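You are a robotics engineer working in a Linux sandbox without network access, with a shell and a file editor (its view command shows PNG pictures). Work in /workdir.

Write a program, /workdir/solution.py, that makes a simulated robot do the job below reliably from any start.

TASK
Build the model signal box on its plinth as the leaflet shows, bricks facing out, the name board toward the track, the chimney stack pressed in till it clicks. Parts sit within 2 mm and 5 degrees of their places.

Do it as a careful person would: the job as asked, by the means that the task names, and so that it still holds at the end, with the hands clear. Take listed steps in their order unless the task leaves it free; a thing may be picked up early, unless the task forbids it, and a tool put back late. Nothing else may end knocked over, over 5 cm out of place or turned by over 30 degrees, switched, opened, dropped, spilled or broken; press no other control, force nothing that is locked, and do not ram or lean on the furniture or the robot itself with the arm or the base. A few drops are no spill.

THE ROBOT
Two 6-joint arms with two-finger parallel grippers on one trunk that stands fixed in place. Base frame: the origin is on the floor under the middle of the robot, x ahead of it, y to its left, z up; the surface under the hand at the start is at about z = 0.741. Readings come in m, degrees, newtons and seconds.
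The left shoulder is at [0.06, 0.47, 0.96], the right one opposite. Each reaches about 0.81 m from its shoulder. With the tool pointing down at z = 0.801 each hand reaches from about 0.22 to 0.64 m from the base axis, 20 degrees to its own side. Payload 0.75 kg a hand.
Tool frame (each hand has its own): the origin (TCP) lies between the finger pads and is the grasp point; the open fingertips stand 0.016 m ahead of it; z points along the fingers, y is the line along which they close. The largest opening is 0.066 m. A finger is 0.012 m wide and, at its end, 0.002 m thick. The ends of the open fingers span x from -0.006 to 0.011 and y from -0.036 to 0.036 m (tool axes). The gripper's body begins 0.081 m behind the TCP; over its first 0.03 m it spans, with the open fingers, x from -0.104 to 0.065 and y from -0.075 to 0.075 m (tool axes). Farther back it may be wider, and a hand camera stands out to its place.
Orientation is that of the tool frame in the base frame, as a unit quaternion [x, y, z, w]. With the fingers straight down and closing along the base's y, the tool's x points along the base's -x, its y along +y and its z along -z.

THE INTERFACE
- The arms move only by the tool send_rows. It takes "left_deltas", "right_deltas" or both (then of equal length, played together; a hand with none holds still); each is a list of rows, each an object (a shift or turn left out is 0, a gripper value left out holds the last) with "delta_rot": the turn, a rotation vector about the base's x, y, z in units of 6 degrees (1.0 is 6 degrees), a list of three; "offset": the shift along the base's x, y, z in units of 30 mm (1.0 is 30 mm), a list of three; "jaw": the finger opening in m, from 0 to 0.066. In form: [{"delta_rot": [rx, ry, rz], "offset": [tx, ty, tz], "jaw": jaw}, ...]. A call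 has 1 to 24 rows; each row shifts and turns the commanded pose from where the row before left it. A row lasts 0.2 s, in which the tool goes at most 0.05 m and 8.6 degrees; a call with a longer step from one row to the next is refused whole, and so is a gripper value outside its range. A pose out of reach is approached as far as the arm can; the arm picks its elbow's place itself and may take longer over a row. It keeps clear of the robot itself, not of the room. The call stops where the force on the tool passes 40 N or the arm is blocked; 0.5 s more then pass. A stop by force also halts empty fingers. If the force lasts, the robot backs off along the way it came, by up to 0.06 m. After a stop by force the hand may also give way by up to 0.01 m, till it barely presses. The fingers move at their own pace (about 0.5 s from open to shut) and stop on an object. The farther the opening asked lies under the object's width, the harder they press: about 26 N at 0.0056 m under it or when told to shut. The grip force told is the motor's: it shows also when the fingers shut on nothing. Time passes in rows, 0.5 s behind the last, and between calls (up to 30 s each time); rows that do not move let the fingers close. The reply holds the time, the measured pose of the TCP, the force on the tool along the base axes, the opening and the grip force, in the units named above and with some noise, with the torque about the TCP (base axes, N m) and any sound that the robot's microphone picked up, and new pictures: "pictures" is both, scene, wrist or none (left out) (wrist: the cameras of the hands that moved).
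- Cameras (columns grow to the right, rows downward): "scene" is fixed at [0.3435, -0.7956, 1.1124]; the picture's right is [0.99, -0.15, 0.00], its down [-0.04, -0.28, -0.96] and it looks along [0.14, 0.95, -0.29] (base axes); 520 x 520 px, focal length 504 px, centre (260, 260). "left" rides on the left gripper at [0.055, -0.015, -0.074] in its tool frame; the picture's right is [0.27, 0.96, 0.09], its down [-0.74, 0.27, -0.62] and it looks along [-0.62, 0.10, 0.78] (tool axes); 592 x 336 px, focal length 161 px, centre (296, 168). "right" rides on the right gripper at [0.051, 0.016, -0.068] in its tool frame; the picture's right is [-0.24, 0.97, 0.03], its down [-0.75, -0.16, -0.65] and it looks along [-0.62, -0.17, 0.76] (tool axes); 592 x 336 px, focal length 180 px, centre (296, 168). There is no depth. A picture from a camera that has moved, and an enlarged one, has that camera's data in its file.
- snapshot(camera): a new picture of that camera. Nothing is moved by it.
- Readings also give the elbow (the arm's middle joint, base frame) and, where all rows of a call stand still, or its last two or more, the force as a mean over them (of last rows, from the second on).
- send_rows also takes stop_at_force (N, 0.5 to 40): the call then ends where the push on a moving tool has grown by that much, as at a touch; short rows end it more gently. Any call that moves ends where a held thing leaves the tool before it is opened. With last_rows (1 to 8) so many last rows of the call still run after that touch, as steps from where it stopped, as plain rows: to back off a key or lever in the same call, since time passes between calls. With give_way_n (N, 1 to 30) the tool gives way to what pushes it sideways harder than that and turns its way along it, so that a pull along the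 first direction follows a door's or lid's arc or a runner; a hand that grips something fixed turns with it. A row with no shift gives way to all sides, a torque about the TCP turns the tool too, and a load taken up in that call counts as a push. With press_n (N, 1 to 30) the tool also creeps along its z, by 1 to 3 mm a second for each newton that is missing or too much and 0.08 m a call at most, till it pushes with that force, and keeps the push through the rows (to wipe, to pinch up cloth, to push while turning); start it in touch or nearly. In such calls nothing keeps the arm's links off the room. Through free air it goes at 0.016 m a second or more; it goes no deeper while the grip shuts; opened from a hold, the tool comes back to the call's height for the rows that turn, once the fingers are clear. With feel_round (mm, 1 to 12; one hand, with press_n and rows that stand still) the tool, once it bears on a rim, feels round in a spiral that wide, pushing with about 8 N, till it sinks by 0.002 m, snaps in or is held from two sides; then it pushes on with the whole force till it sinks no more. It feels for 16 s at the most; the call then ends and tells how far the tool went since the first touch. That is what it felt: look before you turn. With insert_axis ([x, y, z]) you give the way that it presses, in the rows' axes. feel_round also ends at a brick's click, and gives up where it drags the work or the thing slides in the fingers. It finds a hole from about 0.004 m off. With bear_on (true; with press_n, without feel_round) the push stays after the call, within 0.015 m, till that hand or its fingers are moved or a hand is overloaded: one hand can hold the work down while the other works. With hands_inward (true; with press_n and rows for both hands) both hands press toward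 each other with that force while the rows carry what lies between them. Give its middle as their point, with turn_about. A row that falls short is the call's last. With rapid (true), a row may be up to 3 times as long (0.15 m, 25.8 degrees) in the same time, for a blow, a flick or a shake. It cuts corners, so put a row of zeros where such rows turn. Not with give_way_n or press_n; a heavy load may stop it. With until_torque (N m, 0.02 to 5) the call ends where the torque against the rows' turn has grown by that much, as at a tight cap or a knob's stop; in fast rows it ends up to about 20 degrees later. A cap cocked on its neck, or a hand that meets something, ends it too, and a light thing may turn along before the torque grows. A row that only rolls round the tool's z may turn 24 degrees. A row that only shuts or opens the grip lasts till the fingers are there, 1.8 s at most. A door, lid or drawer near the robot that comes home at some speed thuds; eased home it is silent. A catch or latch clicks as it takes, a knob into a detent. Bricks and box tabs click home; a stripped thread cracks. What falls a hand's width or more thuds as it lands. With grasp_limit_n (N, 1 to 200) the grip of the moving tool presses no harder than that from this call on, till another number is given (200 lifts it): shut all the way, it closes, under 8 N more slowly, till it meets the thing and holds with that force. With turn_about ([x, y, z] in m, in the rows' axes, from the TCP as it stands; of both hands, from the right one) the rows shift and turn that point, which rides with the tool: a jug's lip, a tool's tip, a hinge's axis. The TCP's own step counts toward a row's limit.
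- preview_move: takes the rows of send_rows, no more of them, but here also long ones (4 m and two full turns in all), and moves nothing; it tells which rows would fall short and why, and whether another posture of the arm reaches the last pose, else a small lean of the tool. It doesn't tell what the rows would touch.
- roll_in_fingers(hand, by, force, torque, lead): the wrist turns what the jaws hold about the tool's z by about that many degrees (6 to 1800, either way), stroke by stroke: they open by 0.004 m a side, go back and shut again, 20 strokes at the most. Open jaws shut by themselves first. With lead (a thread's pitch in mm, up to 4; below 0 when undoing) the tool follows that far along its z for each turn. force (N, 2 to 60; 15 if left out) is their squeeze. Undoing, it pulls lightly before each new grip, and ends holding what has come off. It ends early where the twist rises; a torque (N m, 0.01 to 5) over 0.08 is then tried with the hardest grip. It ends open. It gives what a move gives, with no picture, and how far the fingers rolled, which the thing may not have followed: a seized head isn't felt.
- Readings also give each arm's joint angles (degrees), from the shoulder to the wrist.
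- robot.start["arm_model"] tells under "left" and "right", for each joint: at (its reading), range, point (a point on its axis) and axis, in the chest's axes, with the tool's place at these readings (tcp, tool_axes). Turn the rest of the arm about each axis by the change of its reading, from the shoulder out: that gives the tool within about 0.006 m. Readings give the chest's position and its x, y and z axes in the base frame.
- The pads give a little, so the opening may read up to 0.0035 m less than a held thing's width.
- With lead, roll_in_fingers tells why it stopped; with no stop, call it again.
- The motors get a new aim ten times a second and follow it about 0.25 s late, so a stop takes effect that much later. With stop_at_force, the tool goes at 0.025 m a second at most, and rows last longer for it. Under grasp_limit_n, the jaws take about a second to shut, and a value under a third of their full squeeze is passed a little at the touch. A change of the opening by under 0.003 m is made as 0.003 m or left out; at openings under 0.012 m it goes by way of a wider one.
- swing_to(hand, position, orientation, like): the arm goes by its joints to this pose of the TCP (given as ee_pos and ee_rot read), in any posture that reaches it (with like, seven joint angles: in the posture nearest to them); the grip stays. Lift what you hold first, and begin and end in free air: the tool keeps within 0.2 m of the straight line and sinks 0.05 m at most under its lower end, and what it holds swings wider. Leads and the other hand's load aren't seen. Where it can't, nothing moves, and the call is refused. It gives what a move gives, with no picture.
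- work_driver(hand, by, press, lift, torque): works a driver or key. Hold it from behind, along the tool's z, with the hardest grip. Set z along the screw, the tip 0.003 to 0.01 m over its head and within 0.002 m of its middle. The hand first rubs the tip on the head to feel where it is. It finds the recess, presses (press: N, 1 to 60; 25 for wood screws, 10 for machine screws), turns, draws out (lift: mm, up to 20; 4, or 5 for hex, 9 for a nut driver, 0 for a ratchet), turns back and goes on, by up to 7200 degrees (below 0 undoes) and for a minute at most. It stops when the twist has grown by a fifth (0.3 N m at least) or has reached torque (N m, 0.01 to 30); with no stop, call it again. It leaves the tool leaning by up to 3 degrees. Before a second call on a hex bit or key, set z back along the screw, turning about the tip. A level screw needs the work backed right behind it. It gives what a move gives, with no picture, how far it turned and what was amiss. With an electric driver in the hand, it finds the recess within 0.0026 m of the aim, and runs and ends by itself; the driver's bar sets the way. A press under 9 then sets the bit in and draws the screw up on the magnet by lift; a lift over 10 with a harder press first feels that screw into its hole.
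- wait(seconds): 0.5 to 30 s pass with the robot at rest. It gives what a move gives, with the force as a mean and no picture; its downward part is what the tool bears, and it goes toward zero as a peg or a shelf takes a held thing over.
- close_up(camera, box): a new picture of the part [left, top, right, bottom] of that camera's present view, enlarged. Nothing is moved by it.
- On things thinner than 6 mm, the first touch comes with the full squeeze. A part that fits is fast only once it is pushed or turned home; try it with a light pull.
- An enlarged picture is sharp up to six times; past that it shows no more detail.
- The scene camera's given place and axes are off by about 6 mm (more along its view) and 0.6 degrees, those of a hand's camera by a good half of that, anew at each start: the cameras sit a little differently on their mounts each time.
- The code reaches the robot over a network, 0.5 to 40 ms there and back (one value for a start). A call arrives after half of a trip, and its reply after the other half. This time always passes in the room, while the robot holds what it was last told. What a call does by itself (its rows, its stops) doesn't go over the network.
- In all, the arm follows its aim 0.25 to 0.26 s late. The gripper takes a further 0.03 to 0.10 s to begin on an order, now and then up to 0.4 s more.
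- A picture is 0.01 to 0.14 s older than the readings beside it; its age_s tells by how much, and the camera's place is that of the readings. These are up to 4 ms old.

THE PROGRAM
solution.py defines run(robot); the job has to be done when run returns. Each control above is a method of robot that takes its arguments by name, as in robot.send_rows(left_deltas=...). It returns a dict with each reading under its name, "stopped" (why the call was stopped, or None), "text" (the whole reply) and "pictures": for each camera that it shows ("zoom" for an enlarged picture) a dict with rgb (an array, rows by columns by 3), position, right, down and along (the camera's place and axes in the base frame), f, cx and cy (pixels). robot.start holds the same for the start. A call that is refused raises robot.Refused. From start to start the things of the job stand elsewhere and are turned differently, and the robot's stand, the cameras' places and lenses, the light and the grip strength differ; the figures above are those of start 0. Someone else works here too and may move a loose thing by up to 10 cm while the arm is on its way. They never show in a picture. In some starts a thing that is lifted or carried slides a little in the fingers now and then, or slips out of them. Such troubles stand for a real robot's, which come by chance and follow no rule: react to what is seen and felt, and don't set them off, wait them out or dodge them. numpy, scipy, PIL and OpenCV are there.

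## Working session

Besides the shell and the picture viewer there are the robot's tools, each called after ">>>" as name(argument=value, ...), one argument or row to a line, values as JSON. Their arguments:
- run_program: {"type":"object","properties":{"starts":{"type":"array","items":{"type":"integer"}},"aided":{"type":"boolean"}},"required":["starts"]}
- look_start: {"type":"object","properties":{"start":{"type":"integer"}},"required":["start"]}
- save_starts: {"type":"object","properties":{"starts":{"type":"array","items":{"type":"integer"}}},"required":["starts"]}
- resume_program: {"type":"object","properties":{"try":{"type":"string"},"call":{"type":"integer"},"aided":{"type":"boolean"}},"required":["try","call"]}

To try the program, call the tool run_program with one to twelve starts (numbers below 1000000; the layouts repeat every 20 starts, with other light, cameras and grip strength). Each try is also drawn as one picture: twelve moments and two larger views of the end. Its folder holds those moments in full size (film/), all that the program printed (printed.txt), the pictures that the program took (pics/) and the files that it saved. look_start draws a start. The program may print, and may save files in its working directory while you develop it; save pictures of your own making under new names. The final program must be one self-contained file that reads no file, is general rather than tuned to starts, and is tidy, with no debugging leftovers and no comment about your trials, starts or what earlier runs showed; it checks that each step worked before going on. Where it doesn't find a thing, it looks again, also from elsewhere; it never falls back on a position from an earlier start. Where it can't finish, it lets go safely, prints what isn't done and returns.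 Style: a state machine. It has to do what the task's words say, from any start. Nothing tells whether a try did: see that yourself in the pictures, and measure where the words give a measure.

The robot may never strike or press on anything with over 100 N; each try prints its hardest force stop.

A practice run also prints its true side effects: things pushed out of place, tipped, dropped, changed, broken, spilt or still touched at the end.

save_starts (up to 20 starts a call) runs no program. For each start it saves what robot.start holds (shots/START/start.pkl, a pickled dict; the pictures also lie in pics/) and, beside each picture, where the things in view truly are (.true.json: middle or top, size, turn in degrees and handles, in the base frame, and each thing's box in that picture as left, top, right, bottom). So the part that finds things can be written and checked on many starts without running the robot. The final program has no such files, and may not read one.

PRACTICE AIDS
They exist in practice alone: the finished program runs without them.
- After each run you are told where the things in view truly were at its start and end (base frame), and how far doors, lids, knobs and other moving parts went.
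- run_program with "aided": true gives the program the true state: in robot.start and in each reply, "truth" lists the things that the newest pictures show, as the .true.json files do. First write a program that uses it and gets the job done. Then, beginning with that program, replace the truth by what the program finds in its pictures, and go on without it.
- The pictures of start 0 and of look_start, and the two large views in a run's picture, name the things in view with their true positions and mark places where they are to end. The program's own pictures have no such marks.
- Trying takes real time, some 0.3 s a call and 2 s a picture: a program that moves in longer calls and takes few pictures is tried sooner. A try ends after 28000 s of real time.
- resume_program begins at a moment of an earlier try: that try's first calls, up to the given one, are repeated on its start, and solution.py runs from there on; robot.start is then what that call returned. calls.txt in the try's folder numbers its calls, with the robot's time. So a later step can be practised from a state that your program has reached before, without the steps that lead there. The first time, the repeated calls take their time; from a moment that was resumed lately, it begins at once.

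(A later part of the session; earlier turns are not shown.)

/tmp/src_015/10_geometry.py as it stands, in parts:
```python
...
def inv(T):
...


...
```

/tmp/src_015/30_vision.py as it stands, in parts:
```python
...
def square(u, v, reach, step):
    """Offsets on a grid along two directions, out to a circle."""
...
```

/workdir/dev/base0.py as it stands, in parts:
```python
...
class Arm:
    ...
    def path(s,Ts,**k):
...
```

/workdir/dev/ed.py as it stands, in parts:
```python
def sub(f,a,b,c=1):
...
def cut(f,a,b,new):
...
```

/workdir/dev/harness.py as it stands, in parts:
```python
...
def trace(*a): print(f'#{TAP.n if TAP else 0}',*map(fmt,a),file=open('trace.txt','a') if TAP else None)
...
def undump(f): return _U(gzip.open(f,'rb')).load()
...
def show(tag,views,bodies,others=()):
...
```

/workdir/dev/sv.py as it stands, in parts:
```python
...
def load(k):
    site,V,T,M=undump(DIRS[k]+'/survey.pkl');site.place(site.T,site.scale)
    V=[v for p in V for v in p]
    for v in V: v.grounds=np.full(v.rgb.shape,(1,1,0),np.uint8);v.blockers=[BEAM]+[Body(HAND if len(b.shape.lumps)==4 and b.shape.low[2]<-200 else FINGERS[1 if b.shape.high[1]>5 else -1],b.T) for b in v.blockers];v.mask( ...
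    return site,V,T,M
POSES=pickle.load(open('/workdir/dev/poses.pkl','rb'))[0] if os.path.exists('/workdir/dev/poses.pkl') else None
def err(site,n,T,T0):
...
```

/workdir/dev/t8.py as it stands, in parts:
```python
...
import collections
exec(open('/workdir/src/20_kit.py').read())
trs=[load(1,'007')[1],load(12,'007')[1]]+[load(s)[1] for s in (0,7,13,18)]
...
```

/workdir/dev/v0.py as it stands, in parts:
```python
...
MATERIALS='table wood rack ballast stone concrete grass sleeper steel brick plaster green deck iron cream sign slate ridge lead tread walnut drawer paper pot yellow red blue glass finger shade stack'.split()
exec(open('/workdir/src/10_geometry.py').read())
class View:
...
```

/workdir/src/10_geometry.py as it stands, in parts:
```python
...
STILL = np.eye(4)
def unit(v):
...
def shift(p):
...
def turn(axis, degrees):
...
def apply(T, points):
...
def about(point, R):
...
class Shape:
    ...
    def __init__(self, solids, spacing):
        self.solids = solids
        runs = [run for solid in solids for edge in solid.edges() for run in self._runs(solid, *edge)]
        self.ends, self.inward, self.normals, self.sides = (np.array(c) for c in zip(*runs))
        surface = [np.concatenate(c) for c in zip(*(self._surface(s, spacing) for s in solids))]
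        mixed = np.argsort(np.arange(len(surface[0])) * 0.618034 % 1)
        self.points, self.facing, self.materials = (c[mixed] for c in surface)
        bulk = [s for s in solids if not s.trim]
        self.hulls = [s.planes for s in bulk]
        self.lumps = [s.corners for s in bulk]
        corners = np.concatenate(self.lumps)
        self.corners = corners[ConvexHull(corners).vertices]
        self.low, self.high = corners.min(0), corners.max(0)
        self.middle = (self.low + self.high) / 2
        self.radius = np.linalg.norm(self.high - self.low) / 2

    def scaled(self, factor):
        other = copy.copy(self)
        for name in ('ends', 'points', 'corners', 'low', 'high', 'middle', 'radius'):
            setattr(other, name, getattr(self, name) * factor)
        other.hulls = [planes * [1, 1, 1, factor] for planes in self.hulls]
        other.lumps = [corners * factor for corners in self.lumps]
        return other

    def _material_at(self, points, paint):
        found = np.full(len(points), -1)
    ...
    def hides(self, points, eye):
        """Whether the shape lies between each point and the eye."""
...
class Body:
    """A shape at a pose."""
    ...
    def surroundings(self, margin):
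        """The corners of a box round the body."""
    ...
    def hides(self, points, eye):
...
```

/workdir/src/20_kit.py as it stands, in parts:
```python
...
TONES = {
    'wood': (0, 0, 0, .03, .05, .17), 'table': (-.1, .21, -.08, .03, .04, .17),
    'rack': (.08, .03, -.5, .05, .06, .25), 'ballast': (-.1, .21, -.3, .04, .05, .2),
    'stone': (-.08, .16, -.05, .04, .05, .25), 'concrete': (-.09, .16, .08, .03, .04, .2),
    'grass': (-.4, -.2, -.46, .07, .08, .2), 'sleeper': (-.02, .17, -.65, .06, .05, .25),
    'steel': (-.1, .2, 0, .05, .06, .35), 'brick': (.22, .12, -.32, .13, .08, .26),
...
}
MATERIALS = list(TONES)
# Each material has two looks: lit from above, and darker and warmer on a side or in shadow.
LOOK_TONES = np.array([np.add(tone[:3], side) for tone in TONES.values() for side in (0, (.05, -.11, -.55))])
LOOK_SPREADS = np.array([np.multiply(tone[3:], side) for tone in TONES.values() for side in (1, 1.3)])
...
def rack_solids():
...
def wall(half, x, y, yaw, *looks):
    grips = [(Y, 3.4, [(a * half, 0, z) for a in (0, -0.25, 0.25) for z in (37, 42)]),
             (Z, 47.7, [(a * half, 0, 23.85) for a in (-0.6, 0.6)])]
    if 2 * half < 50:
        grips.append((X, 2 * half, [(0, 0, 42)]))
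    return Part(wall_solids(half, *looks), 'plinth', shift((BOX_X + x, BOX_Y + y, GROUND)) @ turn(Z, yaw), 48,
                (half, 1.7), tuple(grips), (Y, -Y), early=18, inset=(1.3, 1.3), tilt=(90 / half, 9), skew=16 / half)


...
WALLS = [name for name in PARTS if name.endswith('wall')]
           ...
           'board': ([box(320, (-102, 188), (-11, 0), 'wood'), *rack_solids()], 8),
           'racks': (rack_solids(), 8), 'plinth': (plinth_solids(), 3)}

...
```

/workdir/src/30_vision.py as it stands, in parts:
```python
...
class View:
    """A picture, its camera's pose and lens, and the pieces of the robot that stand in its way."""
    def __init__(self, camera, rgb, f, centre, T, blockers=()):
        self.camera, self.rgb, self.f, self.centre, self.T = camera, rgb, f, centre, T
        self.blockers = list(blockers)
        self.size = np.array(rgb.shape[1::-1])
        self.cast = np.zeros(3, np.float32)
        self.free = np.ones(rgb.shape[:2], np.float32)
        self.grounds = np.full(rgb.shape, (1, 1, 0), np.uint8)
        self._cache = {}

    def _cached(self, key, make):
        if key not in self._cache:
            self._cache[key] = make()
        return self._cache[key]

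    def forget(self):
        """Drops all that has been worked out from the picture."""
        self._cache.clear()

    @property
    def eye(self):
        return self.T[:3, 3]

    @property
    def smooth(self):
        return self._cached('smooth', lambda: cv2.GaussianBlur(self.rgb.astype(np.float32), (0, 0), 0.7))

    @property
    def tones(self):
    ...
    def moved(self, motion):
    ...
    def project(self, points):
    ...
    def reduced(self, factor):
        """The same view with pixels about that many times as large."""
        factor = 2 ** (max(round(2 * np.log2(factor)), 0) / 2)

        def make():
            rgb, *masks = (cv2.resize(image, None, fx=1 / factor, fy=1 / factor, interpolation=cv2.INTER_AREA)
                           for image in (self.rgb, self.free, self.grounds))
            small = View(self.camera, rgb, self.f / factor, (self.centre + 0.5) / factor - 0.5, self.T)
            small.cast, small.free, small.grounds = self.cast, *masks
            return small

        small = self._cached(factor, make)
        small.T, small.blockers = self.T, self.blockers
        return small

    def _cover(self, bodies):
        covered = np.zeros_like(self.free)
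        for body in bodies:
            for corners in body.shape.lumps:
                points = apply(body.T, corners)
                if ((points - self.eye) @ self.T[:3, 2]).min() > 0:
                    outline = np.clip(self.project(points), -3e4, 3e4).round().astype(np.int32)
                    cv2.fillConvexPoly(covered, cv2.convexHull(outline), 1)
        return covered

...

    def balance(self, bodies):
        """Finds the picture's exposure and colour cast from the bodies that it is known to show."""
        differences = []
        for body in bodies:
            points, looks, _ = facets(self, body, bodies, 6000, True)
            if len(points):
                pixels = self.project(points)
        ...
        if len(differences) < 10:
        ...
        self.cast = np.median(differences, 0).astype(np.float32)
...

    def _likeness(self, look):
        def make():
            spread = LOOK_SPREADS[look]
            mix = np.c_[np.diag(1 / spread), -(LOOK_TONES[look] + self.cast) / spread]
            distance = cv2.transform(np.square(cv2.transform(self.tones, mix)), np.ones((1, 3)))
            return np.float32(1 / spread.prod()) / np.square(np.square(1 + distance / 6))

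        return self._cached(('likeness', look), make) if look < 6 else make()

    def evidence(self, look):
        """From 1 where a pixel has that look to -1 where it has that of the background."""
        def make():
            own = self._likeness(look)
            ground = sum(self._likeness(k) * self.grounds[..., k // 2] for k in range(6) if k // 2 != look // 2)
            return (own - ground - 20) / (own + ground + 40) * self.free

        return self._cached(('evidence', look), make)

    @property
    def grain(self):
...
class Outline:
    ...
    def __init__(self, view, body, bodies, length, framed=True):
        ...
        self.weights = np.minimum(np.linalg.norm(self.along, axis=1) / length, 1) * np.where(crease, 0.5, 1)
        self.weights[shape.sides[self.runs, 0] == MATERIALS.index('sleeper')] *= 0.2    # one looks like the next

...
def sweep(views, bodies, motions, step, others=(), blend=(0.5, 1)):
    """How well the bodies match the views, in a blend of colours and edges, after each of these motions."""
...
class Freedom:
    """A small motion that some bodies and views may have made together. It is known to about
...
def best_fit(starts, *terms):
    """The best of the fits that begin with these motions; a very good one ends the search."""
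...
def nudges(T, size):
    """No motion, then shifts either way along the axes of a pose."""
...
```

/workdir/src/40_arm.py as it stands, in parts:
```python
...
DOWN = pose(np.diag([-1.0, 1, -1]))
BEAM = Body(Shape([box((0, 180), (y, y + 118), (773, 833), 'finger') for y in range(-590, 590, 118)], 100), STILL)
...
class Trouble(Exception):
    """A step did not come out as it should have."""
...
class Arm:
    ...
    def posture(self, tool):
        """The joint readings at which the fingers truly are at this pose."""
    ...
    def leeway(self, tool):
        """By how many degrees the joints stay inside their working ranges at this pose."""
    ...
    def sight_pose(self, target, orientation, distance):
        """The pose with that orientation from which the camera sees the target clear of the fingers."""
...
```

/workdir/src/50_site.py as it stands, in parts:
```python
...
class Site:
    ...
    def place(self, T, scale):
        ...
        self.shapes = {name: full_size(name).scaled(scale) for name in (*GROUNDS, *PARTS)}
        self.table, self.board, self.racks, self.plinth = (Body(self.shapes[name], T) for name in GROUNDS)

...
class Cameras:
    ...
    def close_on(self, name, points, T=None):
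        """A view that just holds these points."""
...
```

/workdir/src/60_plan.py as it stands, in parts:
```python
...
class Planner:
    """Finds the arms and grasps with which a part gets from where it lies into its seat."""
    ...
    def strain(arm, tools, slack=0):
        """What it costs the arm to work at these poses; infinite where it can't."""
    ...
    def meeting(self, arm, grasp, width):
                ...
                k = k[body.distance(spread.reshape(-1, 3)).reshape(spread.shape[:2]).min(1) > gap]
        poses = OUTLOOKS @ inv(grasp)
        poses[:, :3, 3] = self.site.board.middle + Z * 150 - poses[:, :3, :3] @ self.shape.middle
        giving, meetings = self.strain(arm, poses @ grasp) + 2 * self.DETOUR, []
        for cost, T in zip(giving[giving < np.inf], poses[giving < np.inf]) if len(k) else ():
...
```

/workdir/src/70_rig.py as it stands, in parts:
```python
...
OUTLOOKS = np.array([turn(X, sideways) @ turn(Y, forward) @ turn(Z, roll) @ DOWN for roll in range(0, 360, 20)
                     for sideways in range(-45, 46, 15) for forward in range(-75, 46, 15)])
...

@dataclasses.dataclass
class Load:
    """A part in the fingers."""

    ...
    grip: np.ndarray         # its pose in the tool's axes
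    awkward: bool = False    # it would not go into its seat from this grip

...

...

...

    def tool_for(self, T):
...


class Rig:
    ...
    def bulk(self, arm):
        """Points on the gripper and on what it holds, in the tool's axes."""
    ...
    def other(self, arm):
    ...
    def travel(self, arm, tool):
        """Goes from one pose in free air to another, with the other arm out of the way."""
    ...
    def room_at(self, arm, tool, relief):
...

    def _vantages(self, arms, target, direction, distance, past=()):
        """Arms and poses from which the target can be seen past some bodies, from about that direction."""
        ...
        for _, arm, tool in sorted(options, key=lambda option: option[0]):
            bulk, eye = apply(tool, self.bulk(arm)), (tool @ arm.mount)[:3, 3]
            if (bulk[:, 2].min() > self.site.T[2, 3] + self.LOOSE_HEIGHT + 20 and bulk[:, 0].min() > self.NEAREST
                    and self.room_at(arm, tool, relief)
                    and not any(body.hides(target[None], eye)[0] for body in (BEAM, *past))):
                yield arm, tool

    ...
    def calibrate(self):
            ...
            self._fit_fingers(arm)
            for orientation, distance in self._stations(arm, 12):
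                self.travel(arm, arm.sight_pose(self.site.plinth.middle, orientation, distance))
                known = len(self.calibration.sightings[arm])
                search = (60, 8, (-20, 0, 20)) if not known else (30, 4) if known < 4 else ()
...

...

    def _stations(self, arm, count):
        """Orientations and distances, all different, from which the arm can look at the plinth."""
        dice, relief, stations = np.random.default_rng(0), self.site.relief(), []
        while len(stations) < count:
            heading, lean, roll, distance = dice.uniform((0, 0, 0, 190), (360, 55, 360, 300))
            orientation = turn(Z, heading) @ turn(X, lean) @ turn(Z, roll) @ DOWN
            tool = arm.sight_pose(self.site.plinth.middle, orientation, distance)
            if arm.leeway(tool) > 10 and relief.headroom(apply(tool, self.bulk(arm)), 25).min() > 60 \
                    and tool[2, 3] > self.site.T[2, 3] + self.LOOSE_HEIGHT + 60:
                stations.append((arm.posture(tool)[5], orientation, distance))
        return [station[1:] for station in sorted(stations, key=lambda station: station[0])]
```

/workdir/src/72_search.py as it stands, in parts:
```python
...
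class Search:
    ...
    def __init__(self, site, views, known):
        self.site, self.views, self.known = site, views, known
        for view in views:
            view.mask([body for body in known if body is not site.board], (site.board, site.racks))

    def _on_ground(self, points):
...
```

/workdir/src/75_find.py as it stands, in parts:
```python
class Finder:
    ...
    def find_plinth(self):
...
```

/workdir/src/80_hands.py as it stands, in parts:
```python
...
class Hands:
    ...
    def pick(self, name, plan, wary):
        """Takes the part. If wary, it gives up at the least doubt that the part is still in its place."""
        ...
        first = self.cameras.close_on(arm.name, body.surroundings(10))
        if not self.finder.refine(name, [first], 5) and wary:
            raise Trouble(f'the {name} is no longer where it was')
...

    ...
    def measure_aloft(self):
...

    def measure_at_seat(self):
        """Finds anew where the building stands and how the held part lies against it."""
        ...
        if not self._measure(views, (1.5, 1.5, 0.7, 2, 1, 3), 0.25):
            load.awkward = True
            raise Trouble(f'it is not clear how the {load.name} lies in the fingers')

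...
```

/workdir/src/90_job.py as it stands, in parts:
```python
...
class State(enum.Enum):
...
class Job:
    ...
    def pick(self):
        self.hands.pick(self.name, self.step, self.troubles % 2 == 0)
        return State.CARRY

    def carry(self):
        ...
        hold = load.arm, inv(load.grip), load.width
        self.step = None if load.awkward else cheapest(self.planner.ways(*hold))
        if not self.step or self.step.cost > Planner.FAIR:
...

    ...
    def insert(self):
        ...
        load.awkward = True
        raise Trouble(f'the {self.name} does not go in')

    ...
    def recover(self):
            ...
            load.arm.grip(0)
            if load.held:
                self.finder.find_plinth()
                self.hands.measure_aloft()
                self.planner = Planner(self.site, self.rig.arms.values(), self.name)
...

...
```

View /tmp/a.png

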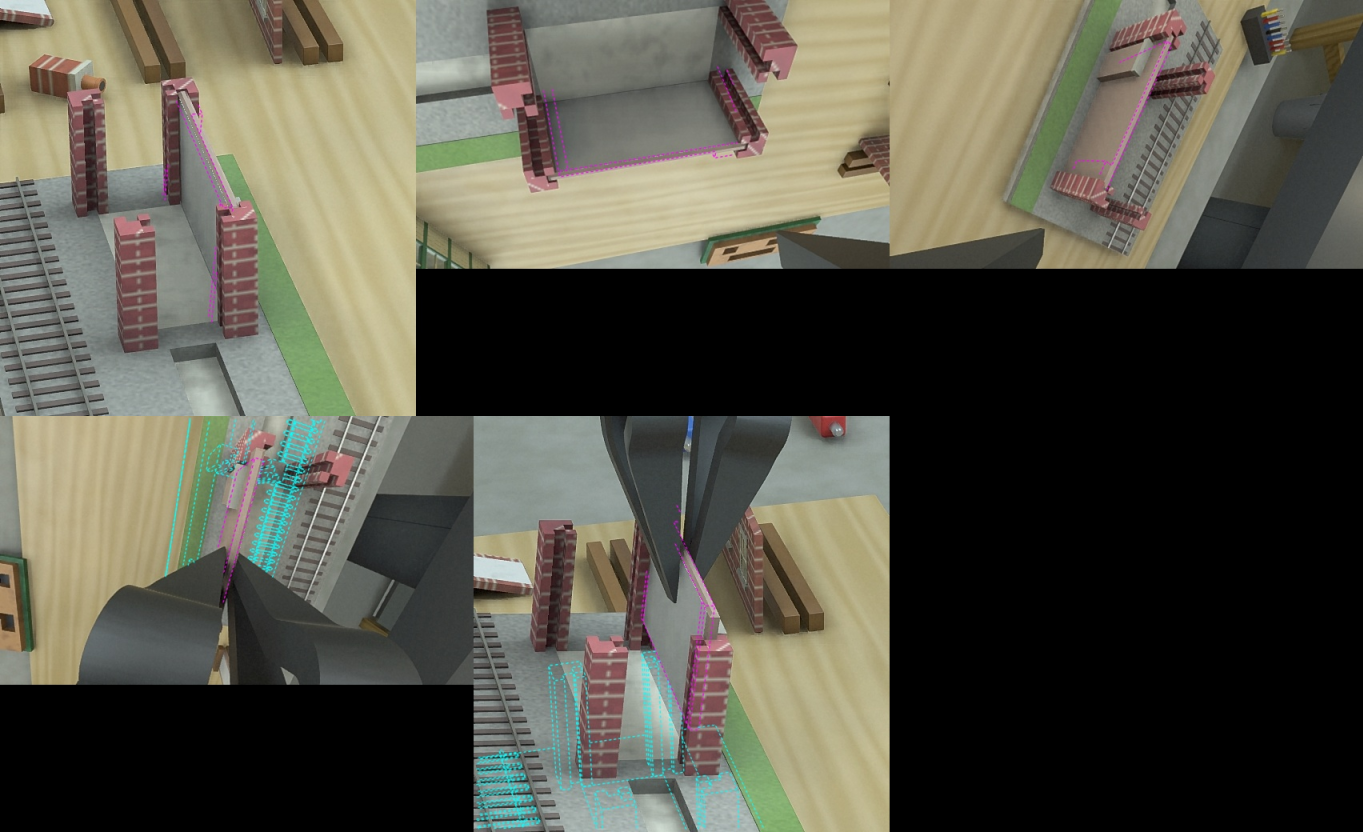

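```bash
cd /workdir && cat > /tmp/e.py <<'EOF'
import sys;sys.path.insert(0,'/workdir/dev')
from ed import *
f='src/10_geometry.py'
sub(f,'''        self.lumps = [s.corners for s in bulk]
''','''        self.lumps = [s.corners for s in bulk]
        self.coats = [(s.material, s.corners) for s in solids]
''')
sub(f,'''        return other

    def _material_at''','''        other.coats = [(material, corners * factor) for material, corners in self.coats]
        return other

    def _material_at''')
f='src/20_kit.py'
sub(f,"MATERIALS = list(TONES)\n","MATERIALS = list(TONES)\nWOOD, TABLE, SLEEPER = map(MATERIALS.index, ('wood', 'table', 'sleeper'))\n")
sub(f,"""           'racks': (rack_solids(), 8), 'plinth'""","""           'plinth'""")
f='src/30_vision.py'
sub(f,"MATERIALS.index('sleeper')","SLEEPER")
sub(f,"""        self.grounds = np.full(rgb.shape, (1, 1, 0), np.uint8)
""","""        self.grounds = dict.fromkeys((WOOD, TABLE), np.ones(rgb.shape[:2], np.uint8))
""")
cut(f,"        def make():\n            rgb, *masks","        small = self._cached(factor",'''        def shrunk(image):
            return cv2.resize(image, None, fx=1 / factor, fy=1 / factor, interpolation=cv2.INTER_AREA)

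        def make():
            small = View(self.camera, shrunk(self.rgb), self.f / factor, (self.centre + 0.5) / factor - 0.5, self.T)
            small.cast, small.free = self.cast, shrunk(self.free)
            small.grounds = {material: shrunk(region) for material, region in self.grounds.items()}
            return small

''')
cut(f,"    def _cover(","    def balance(",'''    def _cover(self, lumps):
        covered = np.zeros(self.free.shape, np.uint8)
        for corners in lumps:
            if ((corners - self.eye) @ self.T[:3, 2]).min() > 0:
                outline = np.clip(self.project(corners), -3e4, 3e4).round().astype(np.int32)
                cv2.fillConvexPoly(covered, cv2.convexHull(outline), 1)
        return covered

    def mask(self, bodies, grounds=()):
        """Leaves the pixels that these bodies and the blockers cover out of all searches. The materials of
        the grounds count as background wherever these are; the table does so round the board."""
        rim = np.ones((5, 5))
        lumps = [apply(body.T, corners) for body in (*self.blockers, *bodies) for corners in body.shape.lumps]
        self.free = np.float32(1 - cv2.dilate(self._cover(lumps), rim))
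        if grounds:
            coats = [(material, apply(body.T, corners)) for body in grounds for material, corners in body.shape.coats]
            regions = {k: self._cover(corners for material, corners in coats if material == k) for k in dict(coats)}
            regions[TABLE] = 1 - regions[WOOD]
            self.grounds = {k: cv2.dilate(region, rim, iterations=2) for k, region in regions.items() if region.any()}
        self.forget()

''')
cut(f,"    def _likeness(","    @property\n    def grain",'''    def _likeness(self, look):
        spread = LOOK_SPREADS[look]
        mix = np.c_[np.diag(1 / spread), -(LOOK_TONES[look] + self.cast) / spread]
        distance = cv2.transform(np.square(cv2.transform(self.tones, mix)), np.ones((1, 3)))
        return np.float32(1 / spread.prod()) / np.square(np.square(1 + distance / 6))

    def _background(self, but):
        return self._cached(('background', but), lambda: sum(
            region * self._likeness(2 * k + side) for k, region in self.grounds.items() for side in (0, 1) if k != but))

    def evidence(self, look):
        """From 1 where a pixel has that look to -1 where it has that of the background."""
        def make():
            own, ground = self._likeness(look), self._background(look // 2 if look // 2 in (WOOD, TABLE) else None)
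            return (own - ground - 20) / (own + ground + 40) * self.free

        return self._cached(('evidence', look), make)

''')
sub('src/50_site.py',"self.table, self.board, self.racks, self.plinth =","self.table, self.board, self.plinth =")
f='src/72_search.py'
sub(f,"""        for view in views:
            view.mask([body for body in known if body is not site.board], (site.board, site.racks))
""","""        grounds = [site.board, *site.building]
        for view in views:
            view.mask([body for body in known if body not in grounds], grounds)
""")
f='src/70_rig.py'
cut(f,"    def _stations(",None,'''    def _stations(self, arm, count):
        """Poses from which the arm can see the plinth, in postures as unlike each other as can be."""
        dice, relief, tools = np.random.default_rng(0), self.site.relief(), []
        while len(tools) < 400:
            heading, lean, roll, distance, aside = dice.uniform((0, 0, 0, 170, -190), (360, 62, 360, 330, 190))
            orientation = turn(Z, heading) @ turn(X, lean) @ turn(Z, roll) @ DOWN
            tool = arm.sight_pose(self.site.plinth.middle, orientation, distance) @ shift(arm.mount[:3, 0] * aside)
            if abs(aside) < 0.6 * distance and arm.leeway(tool) > 6 and self.aloft(arm, shift(-Z * 35) @ tool, relief):
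                tools.append(tool)
        postures = arm.posture(np.array(tools))
        unlike = cdist(postures, postures, 'seuclidean')
        chosen = [unlike.max(1).argmin()]
        while len(chosen) < count:
            chosen.append(unlike[chosen].min(0).argmax())
        route = chosen[:1]
        while len(route) < count:
            route.append(min(set(chosen) - set(route), key=lambda k: np.abs(postures[k] - postures[route[-1]]).sum()))
        return [tools[k] for k in route]
''')
sub(f,'''            for orientation, distance in self._stations(arm, 12):
                self.travel(arm, arm.sight_pose(self.site.plinth.middle, orientation, distance))
''','''            for tool in self._stations(arm, 16):
                self.travel(arm, tool)
''')
sub(f,'''            bulk, eye = apply(tool, self.bulk(arm)), (tool @ arm.mount)[:3, 3]
            if (bulk[:, 2].min() > self.site.T[2, 3] + self.LOOSE_HEIGHT + 20 and bulk[:, 0].min() > self.NEAREST
                    and self.room_at(arm, tool, relief)
                    and not any(body.hides(target[None], eye)[0] for body in (BEAM, *past))):
''','''            eye = (tool @ arm.mount)[:3, 3]
            if self.aloft(arm, tool, relief) and not any(body.hides(target[None], eye)[0] for body in (BEAM, *past)):
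''')
sub(f,'''    def _vantages(''','''    def aloft(self, arm, tool, relief):
        """Whether the hand is clear of everything at this pose, also of parts that haven't been found."""
        nearest, _, lowest = apply(tool, self.bulk(arm)).min(0)
        return nearest > self.NEAREST and lowest > self.site.T[2, 3] + self.LOOSE_HEIGHT + 20 and self.room_at(arm, tool, relief)

    def _vantages(''')
f='src/80_hands.py'
sub(f,"[first], 5)","[first], 8)")
sub(f,'''    def measure_at_seat(''','''    def show_face(self):
        """Turns the outer face of the held wall toward the scene camera, which tells its top from its foot."""
        rig, load = self.rig, self.rig.load
        poses = held_aloft(self.site, load.shape, inv(load.grip))
        showing = poses[:, :3, 1] @ unit(self.site.board.middle - self.cameras.scene_pose[:3, 3])
        rig.travel(load.arm, load.tool_for(poses[np.argmin(Planner.strain(load.arm, load.tool_for(poses)) - 12 * showing)]))
        self.measure_aloft()
        views, qualities = [self.cameras.close_on('scene', load.body.surroundings(8))], []
        flips = STILL, about(load.shape.middle * Z, turn(Y, 180))
        for body in (Body(load.shape, load.body.T @ flip) for flip in flips):
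            fit = best_fit(nudges(body.T, 2), views, [body], [], [Freedom([body], shift(body.middle), np.full(6, 1.5))])
            qualities.append(fit.share + sweep(views, [body.moved(fit.motion)], STILL[None], 0.8, blend=(1, 1))[0])
        load.grip = load.grip @ flips[np.argmax(qualities)]
        trace('face', np.array(qualities), showing.max())
        show('face', views, [load.body])

    def measure_at_seat(''')
f='src/60_plan.py'
sub(f,'''        poses = OUTLOOKS @ inv(grasp)
        poses[:, :3, 3] = self.site.board.middle + Z * 150 - poses[:, :3, :3] @ self.shape.middle
''','''        poses = held_aloft(self.site, self.shape, grasp)
''')
sub(f,'''@dataclasses.dataclass
class Plan:''','''def held_aloft(site, shape, grasp):
    """The poses that a part can be given high over the board, held in that grasp."""
    poses = OUTLOOKS @ inv(grasp)
    poses[:, :3, 3] = site.board.middle + Z * 150 - poses[:, :3, :3] @ shape.middle
    return poses


@dataclasses.dataclass
class Plan:''')
f='src/90_job.py'
sub(f,'''        self.hands.pick(self.name, self.step, self.troubles % 2 == 0)
        return State.CARRY
''','''        fallen = self.name in WALLS and self.site.parts[self.name].T[2, 1] > 0.5
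        self.hands.pick(self.name, self.step, self.troubles % 2 == 0)
        if fallen:
            self.hands.show_face()
        return State.CARRY
''')
sub(f,'''        load.awkward = True
        raise Trouble(f'the {self.name} does not go in')''','''        raise Trouble(f'the {self.name} does not go in')''')
sub(f,"self.step = None if load.awkward else","self.step = None if load.failures > 1 else")
sub(f,'''            if load.held:
                self.finder.find_plinth()''','''            if load.held:
                load.failures += 1
                self.finder.find_plinth()''')
sub('src/80_hands.py',"            load.awkward = True\n","")
sub('src/70_rig.py',"    awkward: bool = False    # it would not go into its seat from this grip","    failures: int = 0        # how many steps have gone wrong in this grip")
EOF
python /tmp/e.py; cd dev; sed -i 's/v.grounds=np.full(v.rgb.shape,(1,1,0),np.uint8)/v.grounds=dict.fromkeys((0,1),np.ones(v.rgb.shape[:2],np.uint8))/' sv.py; cat t23.py; python - <<'EOF'
from lib import *
job=undump(sorted(glob.glob(f'/workdir/runs/023_start24/k*.pkl'))[0])[0];job.site.parts={};job.site.place(job.site.T,job.site.scale)
a=job.rig.arms['left'];t0=time.time();S=np.array(job.rig._stations(a,16));print(time.time()-t0);print(np.c_[np.degrees(a.posture(S)),S[:,:3,3]].round())
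EOF
```

```text
from sv import *
ORDER=['roof','floor','cabin','stairs','lever frame','stove','two-window wall','flue wall','desk','door wall','chimney','one-window wall']
for k in map(int,sys.argv[1:]):
    site,V,T,M=load(k);out=[];t0=time.time()
    for n in ORDER+ORDER:
        if n in site.parts: continue
        S=Search(site,V,site.bodies());sh=site.shapes[n]
        sp=S.spots(n,8);c=apply(POSES[k,n],sh.middle);d=[np.linalg.norm((s-c)[:2]) for s in sp]
        m=S.match(n,sp,[o for o in PARTS if o!=n and PARTS[o].foot==PARTS[n].foot and o not in site.parts]);n=m.name;e,a=err(site,n,m.T,POSES[k,n])
        site.parts[n]=Body(site.shapes[n],m.T)
        out.append(f'{n[:4]} {np.argmin(d)}:{min(d):.0f} {m.quality:.2f}'+(f' **{e:.0f}/{a:.0f}**' if e>4.5 or a>6 else '')+' |')
    print(k,*out,round(time.time()-t0),__import__('resource').getrusage(0).ru_maxrss>>10,flush=True)
    pickle.dump({n:b.T for n,b in site.parts.items()},open(f'/workdir/dev/found{k}.pkl','wb'))
0.8387718200683594
[[ -48.   19.   82.   13.   56.   20.  449.   92.  969.]
 [ -26.   27.   71.  -44.   77.   12.  464.  111. 1004.]
 [ -17.   53.   46.  -57.   82.  134.  579.  128.  929.]
 [ -59.   45.   48.   13.   81.  162.  405.   -4.  896.]
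 [ -77.   36.   85.   66.   75.  135.  358.   36.  902.]
 [ -73.    6.  103.   37.   66.   99.  296.  114.  974.]
 [ -62.   -1.  134.   90.   31.   95.  352.  157.  927.]
 [ -43.   -7.  129.   20.   23.  -22.  374.  213.  935.]
 [ -42.   -5.  135.  -75.   20.  -19.  326.  151.  923.]
 [ -28.   19.  104.  -61.   52. -127.  426.  114.  930.]
 [ -37.   53.   39.  -34.   94. -139.  441.   32.  911.]
 [ -59.   21.   66.    5.   99.  -89.  300.   89. 1020.]
 [ -78.   49.   42.   38.  108.  -89.  289.    3.  937.]
 [ -78.   25.  102.   88.   44. -135.  320.  -26.  915.]
 [ -40.   31.   89.  -60.   28.  146.  482.   19.  900.]
 [ -21.    3.  124.  -51.   64.  140.  322.  214.  927.]]
```

```bash
cd /workdir && ls && ls dev && wc -l src/*.py && cat build.sh
```

```text
__pycache__
build.sh
dev
mont.py
pics
runs
shots
solution.py
src
start0
tab.py
att.py
base0.py
brief.py
cal.pkl
cases
collect1.py
collect2.py
common.py
dat.py
e1.py
e2.py
e3.py
e4.py
e5.py
e6.py
ed.py
f10.py
f2.py
f3.py
f4.py
f5.py
f6.py
f7.py
f8.py
f9.py
found0.pkl
found1.pkl
found10.pkl
found11.pkl
found12.pkl
found13.pkl
found14.pkl
found15.pkl
found16.pkl
found17.pkl
found18.pkl
found19.pkl
found2.pkl
found3.pkl
found4.pkl
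found5.pkl
found6.pkl
found7.pkl
found8.pkl
found9.pkl
fric.py
grip.py
harness.py
jl.py
lib.py
mk_scene.py
mk_track.py
pic.py
plot.py
poses.pkl
rp.py
scenes.pkl
solution_023.py
stack.py
sv.py
t1.py
t10.py
t11.py
t12.py
t13.py
t14.py
t15.py
t16.py
t17.py
t18.py
t19.py
t2.py
t20.py
t21.py
t22.py
t23.py
t24.py
t25.py
t26.py
t27.py
t28.py
t29.py
t3.py
t30.py
t31.py
t32.py
t33.py
t34.py
t35.py
t36.py
t4.py
t5.py
t6.py
t7.py
t8.py
t9.py
truth.py
v0.py
    21 src/00_head.py
   254 src/10_geometry.py
   195 src/20_kit.py
   348 src/30_vision.py
   260 src/40_arm.py
   218 src/50_site.py
   274 src/60_plan.py
   218 src/70_rig.py
   145 src/72_search.py
   205 src/75_find.py
   301 src/80_hands.py
   166 src/90_job.py
  2605 total
#!/bin/sh
cd /workdir; cat src/*.py dev/common.py dev/harness.py dev/$1.py > solution.py; python -m py_compile solution.py
```

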